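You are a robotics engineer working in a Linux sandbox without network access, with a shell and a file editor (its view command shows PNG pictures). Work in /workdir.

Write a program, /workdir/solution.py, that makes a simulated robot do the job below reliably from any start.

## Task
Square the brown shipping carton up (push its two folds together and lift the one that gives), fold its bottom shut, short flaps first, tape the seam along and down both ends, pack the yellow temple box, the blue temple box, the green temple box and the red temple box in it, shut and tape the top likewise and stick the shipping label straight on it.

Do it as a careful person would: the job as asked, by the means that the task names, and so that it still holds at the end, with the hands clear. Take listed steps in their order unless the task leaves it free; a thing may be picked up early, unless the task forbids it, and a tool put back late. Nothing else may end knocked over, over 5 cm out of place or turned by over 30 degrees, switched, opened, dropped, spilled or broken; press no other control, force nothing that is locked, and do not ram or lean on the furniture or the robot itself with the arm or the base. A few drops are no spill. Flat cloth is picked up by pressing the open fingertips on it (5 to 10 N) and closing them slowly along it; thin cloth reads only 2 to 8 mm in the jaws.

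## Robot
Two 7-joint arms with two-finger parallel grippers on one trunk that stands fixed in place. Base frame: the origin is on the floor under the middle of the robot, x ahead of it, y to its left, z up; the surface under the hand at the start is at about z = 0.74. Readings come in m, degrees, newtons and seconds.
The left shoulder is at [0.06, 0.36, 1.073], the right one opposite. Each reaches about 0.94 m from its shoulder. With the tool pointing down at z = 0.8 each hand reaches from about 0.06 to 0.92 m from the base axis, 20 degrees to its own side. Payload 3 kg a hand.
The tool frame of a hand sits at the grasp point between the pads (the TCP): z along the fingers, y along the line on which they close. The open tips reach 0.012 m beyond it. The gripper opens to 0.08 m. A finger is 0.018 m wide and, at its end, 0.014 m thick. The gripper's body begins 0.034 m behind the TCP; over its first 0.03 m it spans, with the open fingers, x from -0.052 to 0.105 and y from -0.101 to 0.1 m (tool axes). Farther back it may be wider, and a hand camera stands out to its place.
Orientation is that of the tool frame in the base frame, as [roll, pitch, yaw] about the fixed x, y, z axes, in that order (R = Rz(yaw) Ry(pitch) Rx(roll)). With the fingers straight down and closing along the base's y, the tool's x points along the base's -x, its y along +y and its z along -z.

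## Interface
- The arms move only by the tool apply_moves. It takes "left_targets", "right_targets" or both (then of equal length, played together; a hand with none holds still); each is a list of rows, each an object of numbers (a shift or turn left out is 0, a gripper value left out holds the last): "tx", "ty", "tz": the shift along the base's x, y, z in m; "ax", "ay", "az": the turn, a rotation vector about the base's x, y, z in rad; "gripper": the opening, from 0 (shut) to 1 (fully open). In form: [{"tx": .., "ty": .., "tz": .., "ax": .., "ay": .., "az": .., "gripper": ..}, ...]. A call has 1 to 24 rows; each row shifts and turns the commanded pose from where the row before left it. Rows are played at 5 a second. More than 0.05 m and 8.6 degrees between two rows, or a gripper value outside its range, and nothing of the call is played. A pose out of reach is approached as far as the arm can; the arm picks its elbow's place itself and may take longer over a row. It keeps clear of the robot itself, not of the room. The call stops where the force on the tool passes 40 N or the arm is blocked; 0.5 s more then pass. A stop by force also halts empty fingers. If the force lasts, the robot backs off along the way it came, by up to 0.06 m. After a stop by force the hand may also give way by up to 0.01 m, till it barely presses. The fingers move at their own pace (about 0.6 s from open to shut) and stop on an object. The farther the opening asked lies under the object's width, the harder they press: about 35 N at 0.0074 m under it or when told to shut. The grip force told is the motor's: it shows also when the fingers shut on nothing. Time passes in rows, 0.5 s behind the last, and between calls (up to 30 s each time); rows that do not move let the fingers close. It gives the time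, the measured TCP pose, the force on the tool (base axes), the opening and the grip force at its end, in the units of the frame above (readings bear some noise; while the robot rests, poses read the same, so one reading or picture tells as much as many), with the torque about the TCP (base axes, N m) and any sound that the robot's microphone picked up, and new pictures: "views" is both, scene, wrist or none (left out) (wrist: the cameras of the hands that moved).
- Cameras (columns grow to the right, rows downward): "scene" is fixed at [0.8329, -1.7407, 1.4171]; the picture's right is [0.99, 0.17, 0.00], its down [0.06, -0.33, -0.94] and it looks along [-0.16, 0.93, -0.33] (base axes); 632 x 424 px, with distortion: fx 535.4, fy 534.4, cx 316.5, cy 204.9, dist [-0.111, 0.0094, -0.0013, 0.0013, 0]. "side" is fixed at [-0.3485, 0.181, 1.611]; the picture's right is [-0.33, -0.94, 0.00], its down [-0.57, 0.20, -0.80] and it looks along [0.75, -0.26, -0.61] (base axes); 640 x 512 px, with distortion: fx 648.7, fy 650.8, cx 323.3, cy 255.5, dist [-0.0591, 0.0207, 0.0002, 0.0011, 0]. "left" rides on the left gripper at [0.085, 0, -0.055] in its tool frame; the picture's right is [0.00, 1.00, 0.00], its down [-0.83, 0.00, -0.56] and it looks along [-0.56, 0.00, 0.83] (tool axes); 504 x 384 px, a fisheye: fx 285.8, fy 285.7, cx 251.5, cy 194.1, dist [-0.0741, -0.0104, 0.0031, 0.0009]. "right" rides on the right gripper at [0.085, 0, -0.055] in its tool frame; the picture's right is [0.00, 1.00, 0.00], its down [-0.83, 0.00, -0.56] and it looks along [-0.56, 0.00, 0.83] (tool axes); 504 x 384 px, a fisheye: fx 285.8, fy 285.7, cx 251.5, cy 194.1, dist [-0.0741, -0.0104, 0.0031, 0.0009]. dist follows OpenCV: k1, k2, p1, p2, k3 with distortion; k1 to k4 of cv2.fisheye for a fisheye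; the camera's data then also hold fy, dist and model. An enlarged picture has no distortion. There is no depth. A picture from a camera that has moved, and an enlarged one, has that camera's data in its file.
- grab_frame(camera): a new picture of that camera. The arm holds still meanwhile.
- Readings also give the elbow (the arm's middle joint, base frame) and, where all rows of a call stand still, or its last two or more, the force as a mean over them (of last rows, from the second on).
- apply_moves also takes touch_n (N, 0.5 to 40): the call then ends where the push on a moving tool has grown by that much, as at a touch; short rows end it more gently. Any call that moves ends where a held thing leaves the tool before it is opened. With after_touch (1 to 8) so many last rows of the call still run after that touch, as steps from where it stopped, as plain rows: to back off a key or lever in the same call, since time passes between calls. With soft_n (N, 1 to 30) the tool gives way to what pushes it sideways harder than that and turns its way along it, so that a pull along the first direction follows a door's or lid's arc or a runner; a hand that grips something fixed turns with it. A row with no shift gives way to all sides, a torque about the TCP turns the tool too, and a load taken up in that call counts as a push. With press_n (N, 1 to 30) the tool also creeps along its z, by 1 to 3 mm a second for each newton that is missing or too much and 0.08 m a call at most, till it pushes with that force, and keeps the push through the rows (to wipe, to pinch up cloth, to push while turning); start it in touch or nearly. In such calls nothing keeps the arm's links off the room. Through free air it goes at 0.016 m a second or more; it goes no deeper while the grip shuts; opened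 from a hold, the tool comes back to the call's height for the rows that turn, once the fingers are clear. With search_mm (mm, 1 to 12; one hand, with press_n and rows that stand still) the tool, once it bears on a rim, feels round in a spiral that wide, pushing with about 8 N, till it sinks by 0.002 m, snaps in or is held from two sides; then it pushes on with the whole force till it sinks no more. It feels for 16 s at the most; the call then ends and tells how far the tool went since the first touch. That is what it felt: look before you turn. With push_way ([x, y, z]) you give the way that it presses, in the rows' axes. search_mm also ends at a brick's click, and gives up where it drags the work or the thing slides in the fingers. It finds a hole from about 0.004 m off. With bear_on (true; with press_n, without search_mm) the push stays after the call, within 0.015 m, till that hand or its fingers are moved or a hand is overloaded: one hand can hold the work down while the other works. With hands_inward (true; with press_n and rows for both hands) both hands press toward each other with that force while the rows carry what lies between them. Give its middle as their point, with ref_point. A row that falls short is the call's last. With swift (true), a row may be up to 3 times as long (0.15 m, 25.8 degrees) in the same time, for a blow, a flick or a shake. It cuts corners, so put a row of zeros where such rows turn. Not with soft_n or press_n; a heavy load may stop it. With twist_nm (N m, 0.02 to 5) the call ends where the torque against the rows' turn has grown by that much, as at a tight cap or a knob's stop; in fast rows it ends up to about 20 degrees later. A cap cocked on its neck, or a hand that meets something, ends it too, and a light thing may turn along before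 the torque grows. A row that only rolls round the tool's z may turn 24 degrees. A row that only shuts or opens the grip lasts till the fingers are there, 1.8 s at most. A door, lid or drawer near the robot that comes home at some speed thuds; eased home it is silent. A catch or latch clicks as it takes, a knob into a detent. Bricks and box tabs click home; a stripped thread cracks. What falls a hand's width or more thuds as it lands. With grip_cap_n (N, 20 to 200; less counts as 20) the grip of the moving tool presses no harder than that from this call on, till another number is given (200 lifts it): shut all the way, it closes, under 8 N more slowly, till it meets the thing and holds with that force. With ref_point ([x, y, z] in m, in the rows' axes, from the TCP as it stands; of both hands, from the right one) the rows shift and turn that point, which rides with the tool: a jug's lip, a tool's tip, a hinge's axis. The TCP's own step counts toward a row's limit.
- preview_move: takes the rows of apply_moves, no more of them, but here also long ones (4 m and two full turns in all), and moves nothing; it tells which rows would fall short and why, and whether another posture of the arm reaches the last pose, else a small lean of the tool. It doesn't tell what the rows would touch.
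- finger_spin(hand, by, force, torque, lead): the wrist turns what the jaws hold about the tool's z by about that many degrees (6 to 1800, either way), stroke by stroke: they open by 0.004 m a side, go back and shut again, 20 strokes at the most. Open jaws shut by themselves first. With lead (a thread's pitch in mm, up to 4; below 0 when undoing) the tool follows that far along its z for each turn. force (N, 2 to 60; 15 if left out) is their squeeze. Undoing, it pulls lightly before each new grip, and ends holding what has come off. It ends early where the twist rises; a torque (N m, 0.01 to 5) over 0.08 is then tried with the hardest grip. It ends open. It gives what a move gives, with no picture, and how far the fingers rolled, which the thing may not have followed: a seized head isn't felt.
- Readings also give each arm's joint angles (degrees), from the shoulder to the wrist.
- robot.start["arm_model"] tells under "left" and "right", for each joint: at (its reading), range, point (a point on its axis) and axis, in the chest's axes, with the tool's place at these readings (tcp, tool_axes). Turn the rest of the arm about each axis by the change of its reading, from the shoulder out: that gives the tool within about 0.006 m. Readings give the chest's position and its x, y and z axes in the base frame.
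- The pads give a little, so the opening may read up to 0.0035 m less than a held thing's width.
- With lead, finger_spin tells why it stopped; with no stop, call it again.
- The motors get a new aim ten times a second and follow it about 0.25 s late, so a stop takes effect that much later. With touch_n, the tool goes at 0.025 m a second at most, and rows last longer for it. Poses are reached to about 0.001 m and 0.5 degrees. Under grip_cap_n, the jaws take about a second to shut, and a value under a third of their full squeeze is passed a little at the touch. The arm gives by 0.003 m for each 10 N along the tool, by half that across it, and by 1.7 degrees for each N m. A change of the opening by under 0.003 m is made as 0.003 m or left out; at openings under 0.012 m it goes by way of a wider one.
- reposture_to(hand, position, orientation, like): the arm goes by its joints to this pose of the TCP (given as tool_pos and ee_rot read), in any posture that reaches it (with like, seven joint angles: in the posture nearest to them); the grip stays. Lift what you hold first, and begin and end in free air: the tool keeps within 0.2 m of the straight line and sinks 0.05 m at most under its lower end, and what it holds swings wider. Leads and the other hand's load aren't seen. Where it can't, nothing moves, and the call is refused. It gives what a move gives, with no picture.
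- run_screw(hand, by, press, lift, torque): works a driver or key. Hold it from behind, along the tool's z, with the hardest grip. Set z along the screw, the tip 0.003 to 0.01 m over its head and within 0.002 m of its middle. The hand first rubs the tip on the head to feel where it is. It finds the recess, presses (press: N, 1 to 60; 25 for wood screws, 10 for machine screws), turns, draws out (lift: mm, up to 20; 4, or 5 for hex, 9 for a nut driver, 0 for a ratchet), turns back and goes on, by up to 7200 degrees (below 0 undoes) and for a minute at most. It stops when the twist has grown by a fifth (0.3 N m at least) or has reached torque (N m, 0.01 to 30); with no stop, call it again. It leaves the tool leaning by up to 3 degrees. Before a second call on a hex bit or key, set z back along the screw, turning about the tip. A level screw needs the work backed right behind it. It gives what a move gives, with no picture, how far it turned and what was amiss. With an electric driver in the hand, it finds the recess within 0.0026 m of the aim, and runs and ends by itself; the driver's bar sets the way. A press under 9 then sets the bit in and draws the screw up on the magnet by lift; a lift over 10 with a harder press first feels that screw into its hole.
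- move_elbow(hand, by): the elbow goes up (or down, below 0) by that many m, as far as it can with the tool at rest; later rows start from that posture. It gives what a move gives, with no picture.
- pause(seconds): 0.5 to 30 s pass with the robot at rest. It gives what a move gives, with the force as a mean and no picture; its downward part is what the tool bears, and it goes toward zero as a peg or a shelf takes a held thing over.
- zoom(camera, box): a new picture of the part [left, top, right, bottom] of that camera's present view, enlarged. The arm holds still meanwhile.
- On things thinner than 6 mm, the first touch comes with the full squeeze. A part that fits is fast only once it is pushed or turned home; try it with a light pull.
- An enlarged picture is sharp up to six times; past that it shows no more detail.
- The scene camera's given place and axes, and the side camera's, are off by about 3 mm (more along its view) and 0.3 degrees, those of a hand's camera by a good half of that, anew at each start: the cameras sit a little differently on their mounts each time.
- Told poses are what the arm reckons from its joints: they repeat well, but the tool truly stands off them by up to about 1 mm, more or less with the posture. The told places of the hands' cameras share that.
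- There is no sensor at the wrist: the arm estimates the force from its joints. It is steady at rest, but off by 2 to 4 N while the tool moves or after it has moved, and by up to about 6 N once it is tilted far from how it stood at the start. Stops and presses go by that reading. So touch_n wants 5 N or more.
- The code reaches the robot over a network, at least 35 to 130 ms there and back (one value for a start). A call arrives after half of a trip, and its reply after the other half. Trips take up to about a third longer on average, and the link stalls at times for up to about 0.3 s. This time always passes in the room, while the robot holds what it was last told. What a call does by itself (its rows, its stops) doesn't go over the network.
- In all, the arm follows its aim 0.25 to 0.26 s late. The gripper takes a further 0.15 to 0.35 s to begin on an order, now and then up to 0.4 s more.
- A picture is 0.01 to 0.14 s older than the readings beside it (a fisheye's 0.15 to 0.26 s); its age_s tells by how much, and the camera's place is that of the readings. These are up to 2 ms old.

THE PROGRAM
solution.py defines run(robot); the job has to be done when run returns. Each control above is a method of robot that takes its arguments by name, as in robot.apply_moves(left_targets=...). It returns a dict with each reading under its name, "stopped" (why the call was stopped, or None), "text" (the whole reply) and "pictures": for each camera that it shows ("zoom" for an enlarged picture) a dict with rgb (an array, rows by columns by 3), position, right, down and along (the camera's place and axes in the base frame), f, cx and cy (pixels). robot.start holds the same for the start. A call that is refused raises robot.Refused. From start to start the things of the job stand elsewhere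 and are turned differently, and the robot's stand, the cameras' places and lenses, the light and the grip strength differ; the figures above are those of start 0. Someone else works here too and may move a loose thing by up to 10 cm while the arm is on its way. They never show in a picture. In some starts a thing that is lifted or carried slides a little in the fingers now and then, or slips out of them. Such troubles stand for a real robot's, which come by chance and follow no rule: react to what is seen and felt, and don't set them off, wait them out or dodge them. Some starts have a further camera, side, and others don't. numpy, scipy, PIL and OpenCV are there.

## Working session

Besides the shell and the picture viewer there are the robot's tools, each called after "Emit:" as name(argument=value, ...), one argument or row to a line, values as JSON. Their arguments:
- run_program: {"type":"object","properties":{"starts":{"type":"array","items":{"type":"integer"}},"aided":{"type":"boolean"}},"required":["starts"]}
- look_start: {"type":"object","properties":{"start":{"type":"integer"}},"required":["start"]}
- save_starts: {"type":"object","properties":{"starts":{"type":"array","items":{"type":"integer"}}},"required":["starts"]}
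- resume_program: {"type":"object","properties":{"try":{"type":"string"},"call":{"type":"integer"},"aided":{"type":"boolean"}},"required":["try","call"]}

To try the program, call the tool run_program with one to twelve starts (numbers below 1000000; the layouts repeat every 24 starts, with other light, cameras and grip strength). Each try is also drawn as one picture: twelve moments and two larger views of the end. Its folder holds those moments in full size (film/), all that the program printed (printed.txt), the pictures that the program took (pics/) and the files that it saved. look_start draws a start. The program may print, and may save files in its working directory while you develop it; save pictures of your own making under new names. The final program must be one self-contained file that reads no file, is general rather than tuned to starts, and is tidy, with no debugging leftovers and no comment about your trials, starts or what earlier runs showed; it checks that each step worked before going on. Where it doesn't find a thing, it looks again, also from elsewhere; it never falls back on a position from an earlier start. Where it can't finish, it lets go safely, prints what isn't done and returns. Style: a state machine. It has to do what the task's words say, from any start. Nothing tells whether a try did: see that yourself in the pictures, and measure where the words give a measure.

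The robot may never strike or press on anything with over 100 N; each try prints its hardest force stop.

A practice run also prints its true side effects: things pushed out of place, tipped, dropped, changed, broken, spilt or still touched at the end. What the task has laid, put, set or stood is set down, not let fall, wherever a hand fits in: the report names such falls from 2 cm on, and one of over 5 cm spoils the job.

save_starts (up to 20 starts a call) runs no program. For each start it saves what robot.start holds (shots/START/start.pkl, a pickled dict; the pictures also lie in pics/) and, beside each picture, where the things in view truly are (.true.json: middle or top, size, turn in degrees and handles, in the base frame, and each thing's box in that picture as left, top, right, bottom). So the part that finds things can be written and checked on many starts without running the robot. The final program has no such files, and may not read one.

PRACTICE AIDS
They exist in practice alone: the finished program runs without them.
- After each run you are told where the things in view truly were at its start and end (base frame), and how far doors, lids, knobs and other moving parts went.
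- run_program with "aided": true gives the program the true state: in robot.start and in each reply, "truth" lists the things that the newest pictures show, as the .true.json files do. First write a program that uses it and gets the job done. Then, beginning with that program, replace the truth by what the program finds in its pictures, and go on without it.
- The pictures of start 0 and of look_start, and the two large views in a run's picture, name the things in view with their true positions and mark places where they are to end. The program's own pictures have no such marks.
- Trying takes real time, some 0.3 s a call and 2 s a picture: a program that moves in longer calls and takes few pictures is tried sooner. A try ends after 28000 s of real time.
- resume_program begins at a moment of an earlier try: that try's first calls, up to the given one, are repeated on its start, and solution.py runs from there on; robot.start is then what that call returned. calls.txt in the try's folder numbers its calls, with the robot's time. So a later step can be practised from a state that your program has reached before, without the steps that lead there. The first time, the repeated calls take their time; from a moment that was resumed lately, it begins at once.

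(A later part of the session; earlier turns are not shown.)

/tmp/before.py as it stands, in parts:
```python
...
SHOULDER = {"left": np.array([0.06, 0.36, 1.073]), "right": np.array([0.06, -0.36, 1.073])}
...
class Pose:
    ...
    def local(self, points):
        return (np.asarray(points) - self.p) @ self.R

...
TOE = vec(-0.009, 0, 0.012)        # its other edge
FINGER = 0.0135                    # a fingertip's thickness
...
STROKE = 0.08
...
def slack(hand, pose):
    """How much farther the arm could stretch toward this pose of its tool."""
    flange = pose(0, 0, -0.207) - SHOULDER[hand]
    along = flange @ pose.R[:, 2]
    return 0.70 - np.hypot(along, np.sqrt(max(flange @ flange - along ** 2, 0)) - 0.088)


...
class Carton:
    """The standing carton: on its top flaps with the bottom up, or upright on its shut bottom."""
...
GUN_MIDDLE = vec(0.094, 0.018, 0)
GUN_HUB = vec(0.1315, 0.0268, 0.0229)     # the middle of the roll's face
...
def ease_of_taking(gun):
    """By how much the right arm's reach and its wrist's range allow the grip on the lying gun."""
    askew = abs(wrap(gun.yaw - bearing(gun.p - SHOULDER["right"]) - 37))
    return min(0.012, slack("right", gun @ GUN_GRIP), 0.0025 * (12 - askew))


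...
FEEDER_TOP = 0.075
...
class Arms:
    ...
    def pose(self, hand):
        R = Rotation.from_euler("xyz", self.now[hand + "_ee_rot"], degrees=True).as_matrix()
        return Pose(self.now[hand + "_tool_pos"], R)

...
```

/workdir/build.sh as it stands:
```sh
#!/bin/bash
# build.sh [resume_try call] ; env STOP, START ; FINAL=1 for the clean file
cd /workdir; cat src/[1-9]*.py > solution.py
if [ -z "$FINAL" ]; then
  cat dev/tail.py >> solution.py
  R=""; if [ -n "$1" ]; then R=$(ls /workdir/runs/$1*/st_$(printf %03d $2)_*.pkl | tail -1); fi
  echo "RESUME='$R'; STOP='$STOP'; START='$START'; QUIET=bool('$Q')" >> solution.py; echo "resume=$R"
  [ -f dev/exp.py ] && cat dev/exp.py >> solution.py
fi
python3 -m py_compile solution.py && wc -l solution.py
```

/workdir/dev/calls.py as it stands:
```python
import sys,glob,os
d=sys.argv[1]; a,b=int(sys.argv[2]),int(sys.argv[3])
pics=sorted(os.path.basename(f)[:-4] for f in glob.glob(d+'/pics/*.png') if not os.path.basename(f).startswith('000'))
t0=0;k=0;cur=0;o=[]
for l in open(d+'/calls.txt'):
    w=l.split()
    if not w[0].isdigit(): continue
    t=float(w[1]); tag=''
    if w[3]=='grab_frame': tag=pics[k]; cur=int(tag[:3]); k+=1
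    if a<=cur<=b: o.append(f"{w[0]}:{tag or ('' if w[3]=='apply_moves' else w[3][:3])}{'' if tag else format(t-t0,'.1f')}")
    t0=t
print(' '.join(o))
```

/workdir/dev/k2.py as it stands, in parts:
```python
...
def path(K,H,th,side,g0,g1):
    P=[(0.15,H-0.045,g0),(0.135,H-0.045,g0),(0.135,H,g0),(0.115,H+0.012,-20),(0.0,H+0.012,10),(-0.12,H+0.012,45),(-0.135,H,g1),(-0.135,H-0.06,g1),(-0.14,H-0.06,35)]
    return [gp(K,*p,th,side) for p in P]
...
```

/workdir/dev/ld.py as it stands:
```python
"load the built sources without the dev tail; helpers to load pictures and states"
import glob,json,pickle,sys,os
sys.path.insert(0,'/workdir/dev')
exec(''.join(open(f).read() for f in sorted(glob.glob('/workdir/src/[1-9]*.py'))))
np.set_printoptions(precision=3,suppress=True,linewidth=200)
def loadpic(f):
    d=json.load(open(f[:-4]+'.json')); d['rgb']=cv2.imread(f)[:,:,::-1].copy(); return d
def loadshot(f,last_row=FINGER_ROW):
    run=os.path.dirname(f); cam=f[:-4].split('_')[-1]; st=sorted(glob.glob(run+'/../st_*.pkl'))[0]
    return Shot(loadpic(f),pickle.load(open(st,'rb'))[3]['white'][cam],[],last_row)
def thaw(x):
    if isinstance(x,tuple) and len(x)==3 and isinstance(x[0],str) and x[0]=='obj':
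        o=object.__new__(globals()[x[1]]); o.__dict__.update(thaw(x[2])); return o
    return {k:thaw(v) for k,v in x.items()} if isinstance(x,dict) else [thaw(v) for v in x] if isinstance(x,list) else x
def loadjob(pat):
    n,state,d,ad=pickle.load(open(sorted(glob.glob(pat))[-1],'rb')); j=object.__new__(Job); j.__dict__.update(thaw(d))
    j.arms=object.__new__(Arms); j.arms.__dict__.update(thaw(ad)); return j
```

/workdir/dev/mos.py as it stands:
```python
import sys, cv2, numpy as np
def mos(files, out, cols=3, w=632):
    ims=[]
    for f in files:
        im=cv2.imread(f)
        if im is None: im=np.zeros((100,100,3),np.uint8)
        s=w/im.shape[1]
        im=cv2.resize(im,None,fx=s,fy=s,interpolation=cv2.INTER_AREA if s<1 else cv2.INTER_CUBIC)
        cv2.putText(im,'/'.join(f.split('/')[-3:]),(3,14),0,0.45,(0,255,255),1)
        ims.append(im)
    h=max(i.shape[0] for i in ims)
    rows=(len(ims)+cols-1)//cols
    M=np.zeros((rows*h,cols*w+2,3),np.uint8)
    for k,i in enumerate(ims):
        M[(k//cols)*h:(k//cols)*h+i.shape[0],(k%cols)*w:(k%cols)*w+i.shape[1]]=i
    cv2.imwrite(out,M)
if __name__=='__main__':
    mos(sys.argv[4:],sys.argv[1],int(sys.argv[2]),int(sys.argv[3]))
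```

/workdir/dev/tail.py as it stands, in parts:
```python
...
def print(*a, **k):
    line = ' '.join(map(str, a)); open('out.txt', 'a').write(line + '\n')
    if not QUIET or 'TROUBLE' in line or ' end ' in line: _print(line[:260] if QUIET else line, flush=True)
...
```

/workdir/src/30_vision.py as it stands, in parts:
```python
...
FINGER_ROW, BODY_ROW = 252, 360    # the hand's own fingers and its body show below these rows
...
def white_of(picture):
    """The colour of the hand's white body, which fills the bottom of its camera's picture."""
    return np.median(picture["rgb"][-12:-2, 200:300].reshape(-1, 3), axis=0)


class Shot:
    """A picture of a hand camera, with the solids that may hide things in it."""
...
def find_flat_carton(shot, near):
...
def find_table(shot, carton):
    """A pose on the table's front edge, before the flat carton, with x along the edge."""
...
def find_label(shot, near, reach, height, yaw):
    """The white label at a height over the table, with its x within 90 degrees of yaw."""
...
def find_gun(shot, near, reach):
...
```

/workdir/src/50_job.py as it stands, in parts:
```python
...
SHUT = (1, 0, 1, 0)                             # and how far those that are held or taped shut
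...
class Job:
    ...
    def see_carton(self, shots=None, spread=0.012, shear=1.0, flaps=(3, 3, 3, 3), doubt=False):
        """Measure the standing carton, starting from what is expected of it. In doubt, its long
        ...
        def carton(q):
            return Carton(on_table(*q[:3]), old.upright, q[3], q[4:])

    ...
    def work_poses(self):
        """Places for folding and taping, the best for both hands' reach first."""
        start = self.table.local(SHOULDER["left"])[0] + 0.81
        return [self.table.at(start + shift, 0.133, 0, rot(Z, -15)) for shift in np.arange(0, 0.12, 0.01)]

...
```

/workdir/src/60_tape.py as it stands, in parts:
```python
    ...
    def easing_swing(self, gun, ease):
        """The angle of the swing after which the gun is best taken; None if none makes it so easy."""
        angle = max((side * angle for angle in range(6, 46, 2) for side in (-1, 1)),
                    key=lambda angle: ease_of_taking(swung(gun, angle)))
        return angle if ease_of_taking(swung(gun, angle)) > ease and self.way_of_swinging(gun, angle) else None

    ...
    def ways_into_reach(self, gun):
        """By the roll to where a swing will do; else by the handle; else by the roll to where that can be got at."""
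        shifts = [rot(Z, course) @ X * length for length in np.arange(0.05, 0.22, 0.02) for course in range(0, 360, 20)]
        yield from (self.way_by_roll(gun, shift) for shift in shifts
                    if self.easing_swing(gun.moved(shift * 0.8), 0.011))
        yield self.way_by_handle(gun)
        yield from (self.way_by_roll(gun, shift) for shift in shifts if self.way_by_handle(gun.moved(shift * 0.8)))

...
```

View /workdir/runs/109_start223/film.png

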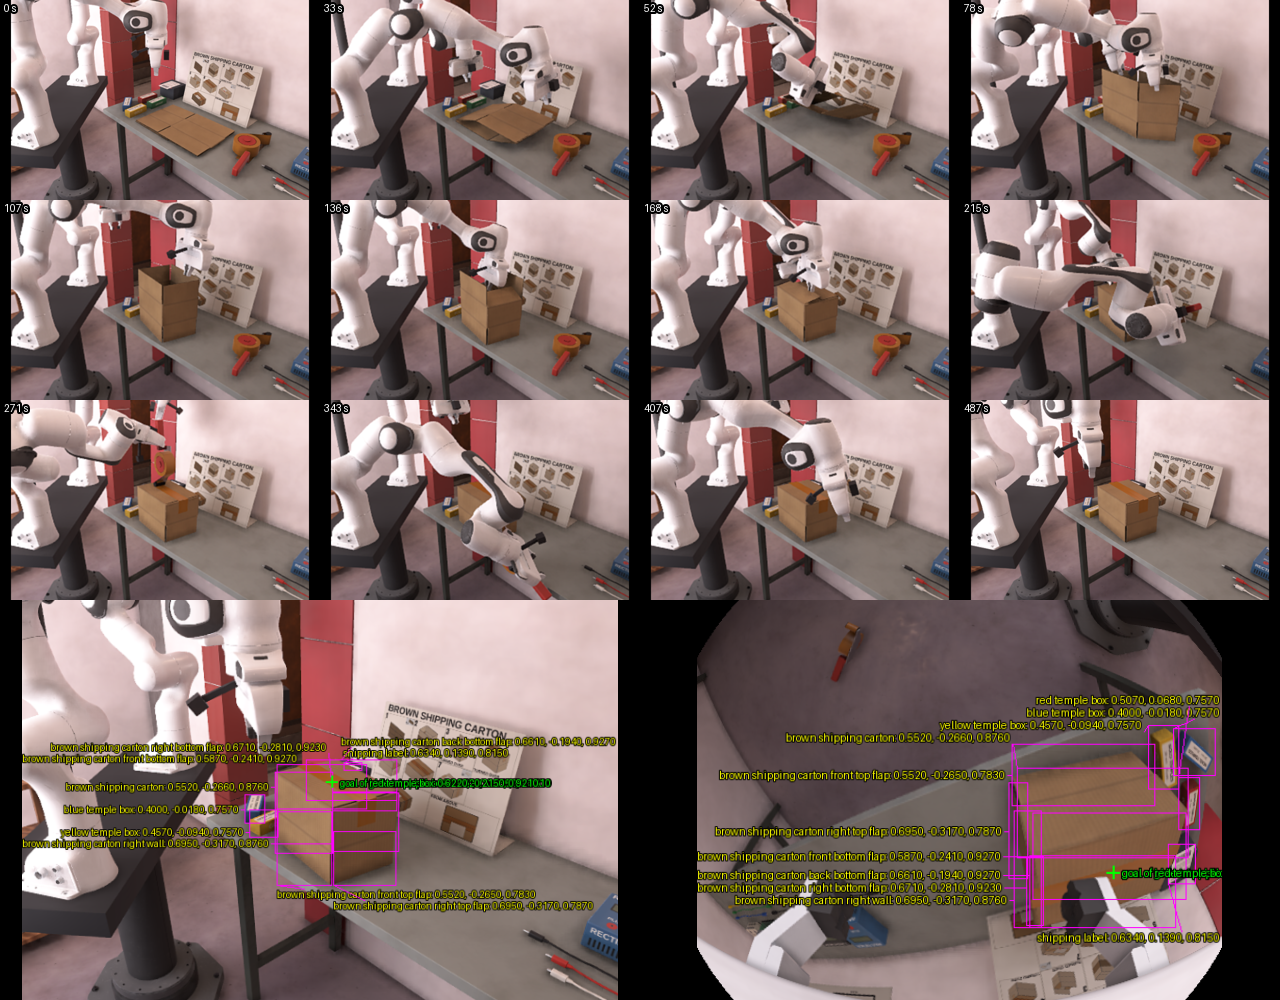

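```bash
cd /workdir; P=runs/109_start223/pics; python3 dev/mos.py /tmp/m.png 3 504 $P/199_right.png $P/201_right.png $P/203_right.png runs/109_start223/film/08_271s.png runs/109_start223/film/09_343s.png $P/198_left.png; sed -n 155,180p runs/109_start223/calls.txt | tr '\n' ';'
```

```text
155 297.4 s apply_moves;156 298.7 s apply_moves;157 300.7 s apply_moves;158 304.4 s apply_moves;159 308.7 s apply_moves;160 311.1 s reposture_to;161 312.1 s apply_moves;162 316.2 s reposture_to;163 320.0 s reposture_to;164 322.8 s apply_moves;165 322.8 s grab_frame;166 322.9 s grab_frame;167 326.8 s apply_moves;168 326.9 s grab_frame;169 328.9 s apply_moves;170 328.9 s grab_frame;171 330.6 s apply_moves;172 334.5 s reposture_to;173 337.0 s apply_moves;174 338.8 s apply_moves;175 343.1 s apply_moves;176 346.0 s apply_moves;177 349.5 s reposture_to;178 352.6 s apply_moves;179 352.6 s grab_frame;180 354.2 s apply_moves;
```

View /tmp/m.png

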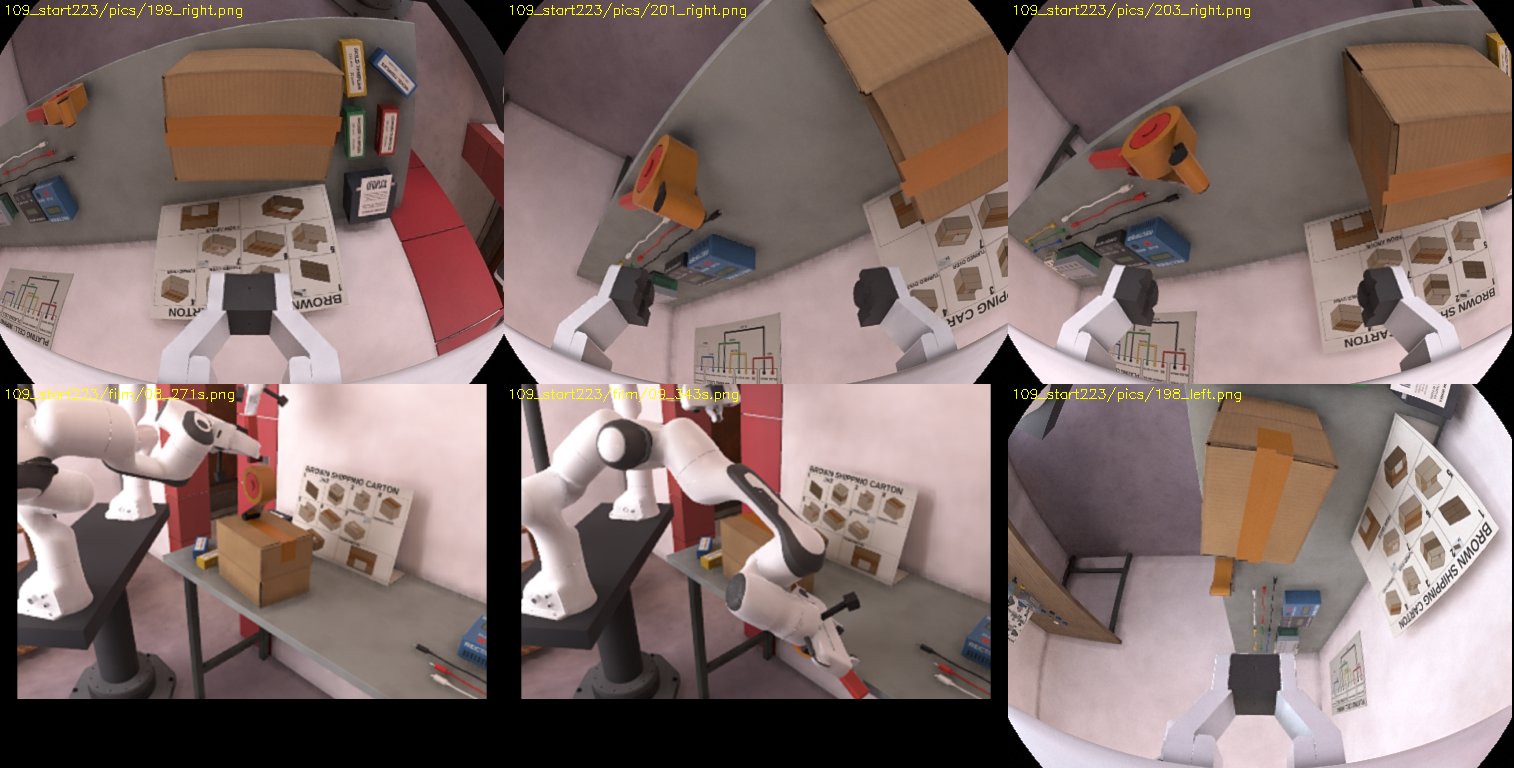

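```bash
cd /workdir; ls runs/109_start222/pics | grep png | tail -32 | tr '\n' ' '; echo; python3 dev/calls.py runs/109_start222 100 180; echo; ls runs/109_start222/film; ls runs/109_start218/pics | grep png | tail -50 | head -24 | tr '\n' ' '; ls runs/109_start218/film
```

```text
003_left.png 006_left.png 007_right.png 021_left.png 022_right.png 042_left.png 043_right.png 045_left.png 061_left.png 062_right.png 077_left.png 078_right.png 090_left.png 091_right.png 108_right.png 110_right.png 117_right.png 120_right.png 132_right.png 135_right.png 142_right.png 144_right.png 151_right.png 153_right.png 160_right.png 162_right.png 169_right.png 171_right.png 178_right.png 180_right.png 187_right.png 189_right.png 
84:108_right 85:4.4 86:110_right 87:4.5 88:rep3.7 89:0.8 90:1.3 91:1.8 92:117_right 93:3.6 94:120_right 95:2.0 96:rep2.9 97:2.7 98:3.3 99:1.1 100:0.8 101:rep3.9 102:0.8 103:1.5 104:1.8 105:132_right 106:3.7 107:135_right 108:5.5 109:rep3.6 110:0.8 111:1.3 112:1.8 113:142_right 114:3.5 115:144_right 116:4.3 117:rep3.9 118:0.8 119:1.3 120:1.8 121:151_right 122:3.9 123:153_right 124:4.5 125:rep4.5 126:0.7 127:1.4 128:1.8 129:160_right 130:4.5 131:162_right 132:5.1 133:rep4.4 134:0.8 135:1.4 136:2.5 137:169_right 138:4.1 139:171_right 140:5.7 141:rep3.7 142:0.7 143:1.4 144:1.8 145:178_right 146:3.9 147:180_right 148:5.0 149:rep3.7 150:0.7 151:1.4 152:1.9

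00_0s.png
01_25s.png
02_51s.png
03_71s.png
04_90s.png
05_108s.png
06_140s.png
07_168s.png
08_202s.png
09_239s.png
10_304s.png
11_340s.png
207_left.png 208_right.png 210_left.png 212_left.png 213_right.png 236_left.png 237_right.png 241_right.png 244_right.png 246_right.png 259_right.png 261_right.png 263_right.png 271_right.png 287_right.png 289_right.png 291_right.png 299_right.png 313_right.png 315_right.png 317_right.png 324_right.png 338_right.png 341_right.png 00_0s.png
01_47s.png
02_86s.png
03_113s.png
04_165s.png
05_234s.png
06_328s.png
07_459s.png
08_633s.png
09_745s.png
10_873s.png
11_970s.png
```

```bash
cd /workdir; P=runs/109_start222/pics; Q=runs/109_start218; python3 dev/mos.py /tmp/m.png 3 504 $P/002_right.png $P/110_right.png $P/135_right.png runs/109_start222/film/08_202s.png $Q/film/08_633s.png $Q/film/07_459s.png $Q/pics/241_right.png $Q/pics/259_right.png $Q/pics/271_right.png; python3 dev/calls.py runs/109_start218 236 300
```

```text
199:236_left 200:237_right 201:rep5.2 202:rep2.5 203:2.4 204:241_right 205:3.7 206:244_right 207:5.1 208:246_right 209:3.5 210:1.7 211:1.5 212:1.5 213:1.8 214:1.2 215:1.7 216:1.4 217:1.4 218:1.2 219:2.7 220:259_right 221:4.2 222:261_right 223:3.6 224:263_right 225:3.2 226:1.7 227:1.5 228:1.4 229:2.1 230:2.8 231:271_right 232:4.1 233:5.4 234:1.6 235:4.5 236:1.1 237:1.2 238:1.4 239:2.1 240:1.6 241:1.4 242:1.7 243:1.6 244:2.3 245:1.4 246:287_right 247:5.1 248:289_right 249:3.2 250:291_right 251:2.9 252:1.8 253:1.7 254:1.3 255:2.2 256:3.2 257:299_right 258:3.9 259:5.4 260:1.5 261:4.2 262:2.2 263:1.4 264:3.4 265:2.3 266:1.4 267:1.1 268:1.2 269:3.2
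```

View /tmp/m.png

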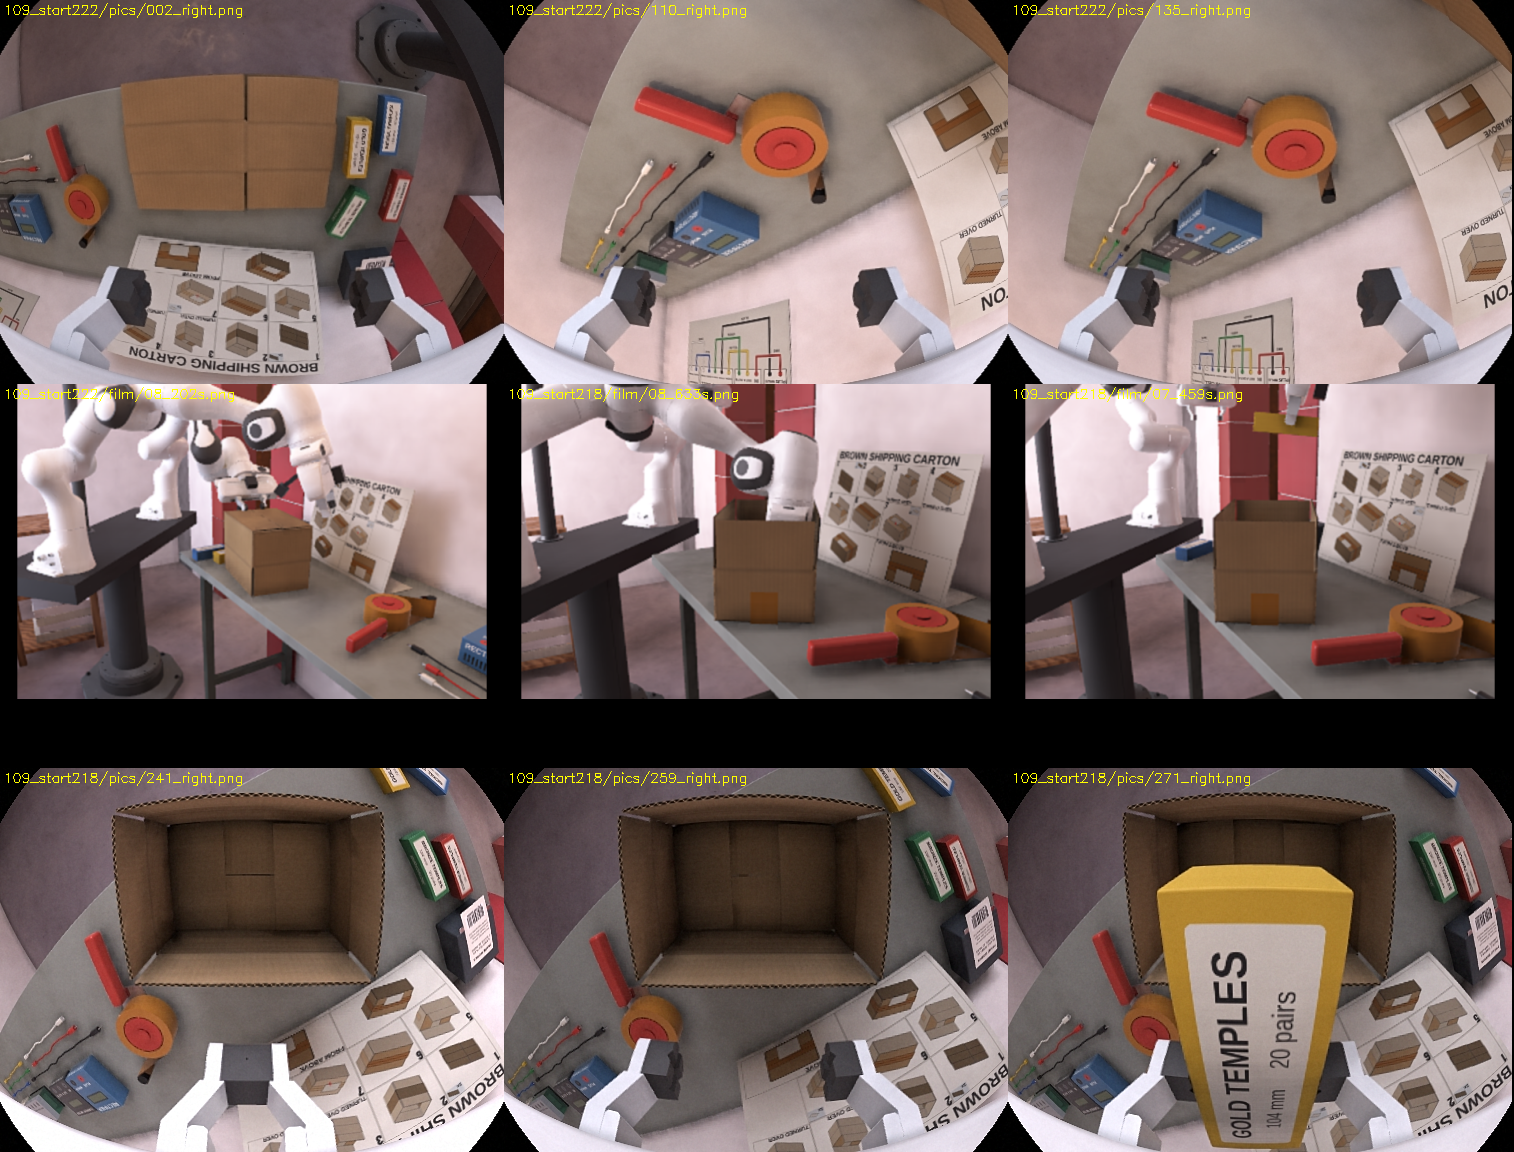

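```bash
cd /workdir; cat > dev/fj.py <<'E'
"rebuild a job from the pictures of a try of the clean build"
from ld import *
def sh(run,n,h='right',last=FINGER_ROW): return Shot(loadpic(f'{run}/pics/{n:03d}_{h}.png'),white_of(loadpic(f'{run}/pics/000_{h}.png')),[],last)
def mk(run):
    j=object.__new__(Job); s=sh(run,2); j.flat=find_flat_carton(s,s.pose.p); j.table=find_table(s,j.flat)
    j.gun=j.gun_home=find_gun(s,j.flat(0.42,0,0),0.35); j.boxes={}; j.label=find_label(sh(run,3,'left'),j.flat(-0.25,0.2,0),0.3,FEEDER_TOP,j.flat.yaw+90)
    j.carton=Carton(j.work_poses()[0],False,88,(90,)*4); return j
def show(j,g,tag=''):
    print(tag,'gun',g.p[:2],'yaw %.1f'%g.yaw,'hub dist %.3f'%np.linalg.norm((g(GUN_HUB)-SHOULDER['right'])[:2]),'handle end dist %.3f'%np.linalg.norm((g(-0.055,0,0)-SHOULDER['right'])[:2]),'table: hub',j.table.local(g(GUN_HUB))[:2],'end',j.table.local(g(-0.055,0,0))[:2],'ease %.3f'%ease_of_taking(g))
E
cat > /tmp/g222.py <<'E'
import sys; sys.path.insert(0,'/workdir/dev')
from fj import *
for run,pics,cp in (('runs/109_start222',(110,120,135,144),108),('runs/109_start223',(203,),199)):
    j=mk(run); show(j,j.gun,run+' survey')
    j.carton=Carton(j.work_poses()[3],False,88,(90,)*4); j.see_carton([sh(run,cp)],0.04,flaps=SHUT); print('carton',j.carton.pose.p,j.carton.pose.yaw)
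    for n in pics:
        g=find_gun(sh(run,n),j.gun(GUN_MIDDLE),0.35); show(j,g,str(n))
        print('  swing',j.easing_swing(g,0.003)); 
        for i,w in enumerate(j.ways_into_reach(g)):
            if w: print('  way',i,len(w),w[0].p,w[-1].p,'slack',[round(slack('right',p),3) for p in w],'pitch',np.degrees(np.arccos(-w[0].R[2,2])), 'tip on table',[j.table.local(p(TOE + Y * (STROKE + FINGER) / 2))[1].round(3) for p in w]); break
for run in ('runs/105_start198',):
    j=mk(run); show(j,j.gun,run+' survey'); print(''.join(l for l in open(run+'/out.txt') if ' gun y' in l or ' tow ' in l))
E
python3 /tmp/g222.py
```

```text
runs/109_start222 survey gun [ 0.98  -0.607] yaw 54.1 hub dist 0.984 handle end dist 0.935 table: hub [0.42  0.238] end [0.475 0.058] ease -0.157
carton [ 0.691 -0.275  0.74 ] -54.5730226713008
110 gun [ 0.978 -0.606] yaw 53.7 hub dist 0.982 handle end dist 0.932 table: hub [0.419 0.238] end [0.473 0.057] ease -0.155
  swing None
120 gun [ 0.977 -0.606] yaw 53.8 hub dist 0.981 handle end dist 0.931 table: hub [0.417 0.237] end [0.471 0.057] ease -0.153
  swing None
  way 25 2 [ 0.924 -0.61   0.802] [ 0.902 -0.641  0.802] slack [np.float64(-0.018), np.float64(-0.007)] pitch 67.0 tip on table [np.float64(0.055), np.float64(0.015)]
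135 gun [ 0.986 -0.598] yaw 55.4 hub dist 0.986 handle end dist 0.939 table: hub [0.415 0.248] end [0.475 0.069] ease -0.161
  swing None
144 gun [ 0.988 -0.598] yaw 55.8 hub dist 0.986 handle end dist 0.940 table: hub [0.415 0.249] end [0.476 0.07 ] ease -0.163
  swing None
runs/109_start223 survey gun [ 0.91 -0.54] yaw 54.1 hub dist 0.907 handle end dist 0.848 table: hub [0.398 0.238] end [0.454 0.058] ease -0.072
carton [ 0.624 -0.218  0.74 ] -54.61750312400084
203 gun [ 0.927 -0.683] yaw 107.8 hub dist 0.827 handle end dist 0.960 table: hub [0.429 0.059] end [ 0.608 -0.003] ease -0.198
  swing None
  way 0 7 [ 0.911 -0.635  0.803] [ 0.794 -0.617  0.803] slack [np.float64(-0.015), np.float64(-0.001), np.float64(0.016), np.float64(0.036), np.float64(0.057), np.float64(0.078), np.float64(0.097)] pitch 54.99999999999999 tip on table [np.float64(0.025), np.float64(0.004), np.float64(-0.015), np.float64(-0.031), np.float64(-0.041), np.float64(-0.047), np.float64(-0.046)]
runs/105_start198 survey gun [ 0.981 -0.611] yaw 54.4 hub dist 0.984 handle end dist 0.937 table: hub [0.423 0.241] end [0.479 0.061] ease -0.160
  86 gun y54 moved[-7 1 0] slack-153 s0.91 
  86-93 tow 2 from[924 -610 802] to[903 -642 802] slack-18
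  97 gun y52 moved[3 -38 0] slack-140 s0.90 
  97-104 tow 4 from[949 -472 809] to[883 -448 809] slack-15
  108 gun y49 moved[-60 -67 0] slack-66 s0.84 
  114 gun y21 moved[-94 -67 0] slack18 s0.80 
  198 gun y20 moved[-93 -69 0] slack19 s0.80 
  498 gun y28 moved[-96 -68 0] slack10 s0.82 
  588 gun y21 moved[-93 -67 0] slack18 s0.80 
  594 gun y50 moved[-57 -65 0] slack-72 s0.90 
  594-601 tow 4 from[888 -449 809] to[952 -445 809] slack46
  603 gun y49 moved[-17 -20 0] slack-122 s0.89 
```

```bash
cd /workdir; sed -i "s|q{mm(r\[h + '_joint angles'\], 1)}\"|q{mm(r[h + '_joint angles'], 1)} E{mm(r[h + '_elbow'])}\"|" dev/tail.py; grep -c "_elbow" dev/tail.py; sed -n 86,106p runs/105_start198/log.txt | cut -c1-260; Q=1 STOP=bring_back ./build.sh
```

```text
1
86 grab_frame t=None     |  
87 apply_moves t=197.1 r[875 -511 1020] F[-2 -1 1] w80.1 q[-11 46 0 63 2 51 -7]    |  
88 reposture_to t=200.2 r[903 -604 932] F[0 -1 2] w80.1 q[-16 58 -5 62 98 34 74]    |  
89 apply_moves t=202.9 r[924 -610 810] F[-2 -1 0] w80.1 q[-16 87 -6 30 95 33 82]    |  
90 apply_moves t=205.5 r[922 -608 795] F[-0 -3 4] w79.8 q[-14 91 -19 26 106 35 83]   right hand out of reach, approached as far as the arm can: row 9 (row 9: joint 2 at its end (1 is at the shoulder); short by 0.003 m and 0.0 degrees) |  
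91 apply_moves t=206.9 r[901 -641 795] F[2 -0 3] w79.8 q[-15 82 -14 41 110 36 72]    |  
92 apply_moves t=209.8 r[893 -638 945] F[0 -2 0] w80.1 q[-13 58 -14 63 104 37 76]    |  
93 reposture_to t=213.2 r[500 -500 1120] F[0 -2 2] w80.1 q[-17 -17 -1 130 0 67 -38]    |  
94 apply_moves t=214.3 l[618 -201 967] F[1 -4 0] w48.6 q[38 40 15 94 55 -4 -65]    |  
95 apply_moves t=215.9 l[618 -200 943] F[-0 -1 16] w48.3 q[33 44 23 93 55 -8 -69]    |  
96 apply_moves t=219.5 r[876 -506 1022] F[1 0 -1] w80.1 q[-10 46 -0 62 2 51 -7]    |  
97 grab_frame t=None     |  
98 apply_moves t=221.0 r[876 -506 1022] F[1 0 -0] w80.1 q[-10 46 -0 62 2 51 -7]    |  
99 reposture_to t=224.2 r[925 -470 940] F[-1 -2 1] w80.1 q[4 59 -23 63 90 38 93]    |  
100 apply_moves t=227.6 r[949 -471 816] F[-1 -2 2] w80.1 q[-2 84 -21 33 88 36 99]    |  
101 apply_moves t=229.4 r[950 -472 812] F[0 -1 3] w80.1 q[-2 86 -21 32 88 35 99]  stopped in row 6 (right hand): the force on the tool changed by as much as was asked; the commanded pose now lies on the row's line, as far along as the tool got  |  
102 apply_moves t=231.8 r[882 -449 813] F[1 -1 4] w80.1 q[0 62 -12 71 100 33 72]    |  
103 apply_moves t=234.6 r[883 -448 962] F[-2 -1 0] w80.1 q[4 46 -17 79 89 35 87]    |  
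104 reposture_to t=238.3 r[500 -500 1120] F[-1 -0 -0] w80.1 q[-16 -17 -1 130 -0 67 -37]    |  
105 apply_moves t=239.3 l[619 -200 976] F[2 -3 -1] w48.6 q[38 39 15 94 54 -4 -64]    |  
106 apply_moves t=241.3 l[618 -200 943] F[1 -3 18] w48.3 q[32 44 23 93 53 -9 -68]    |  
resume=
2288 solution.py
```

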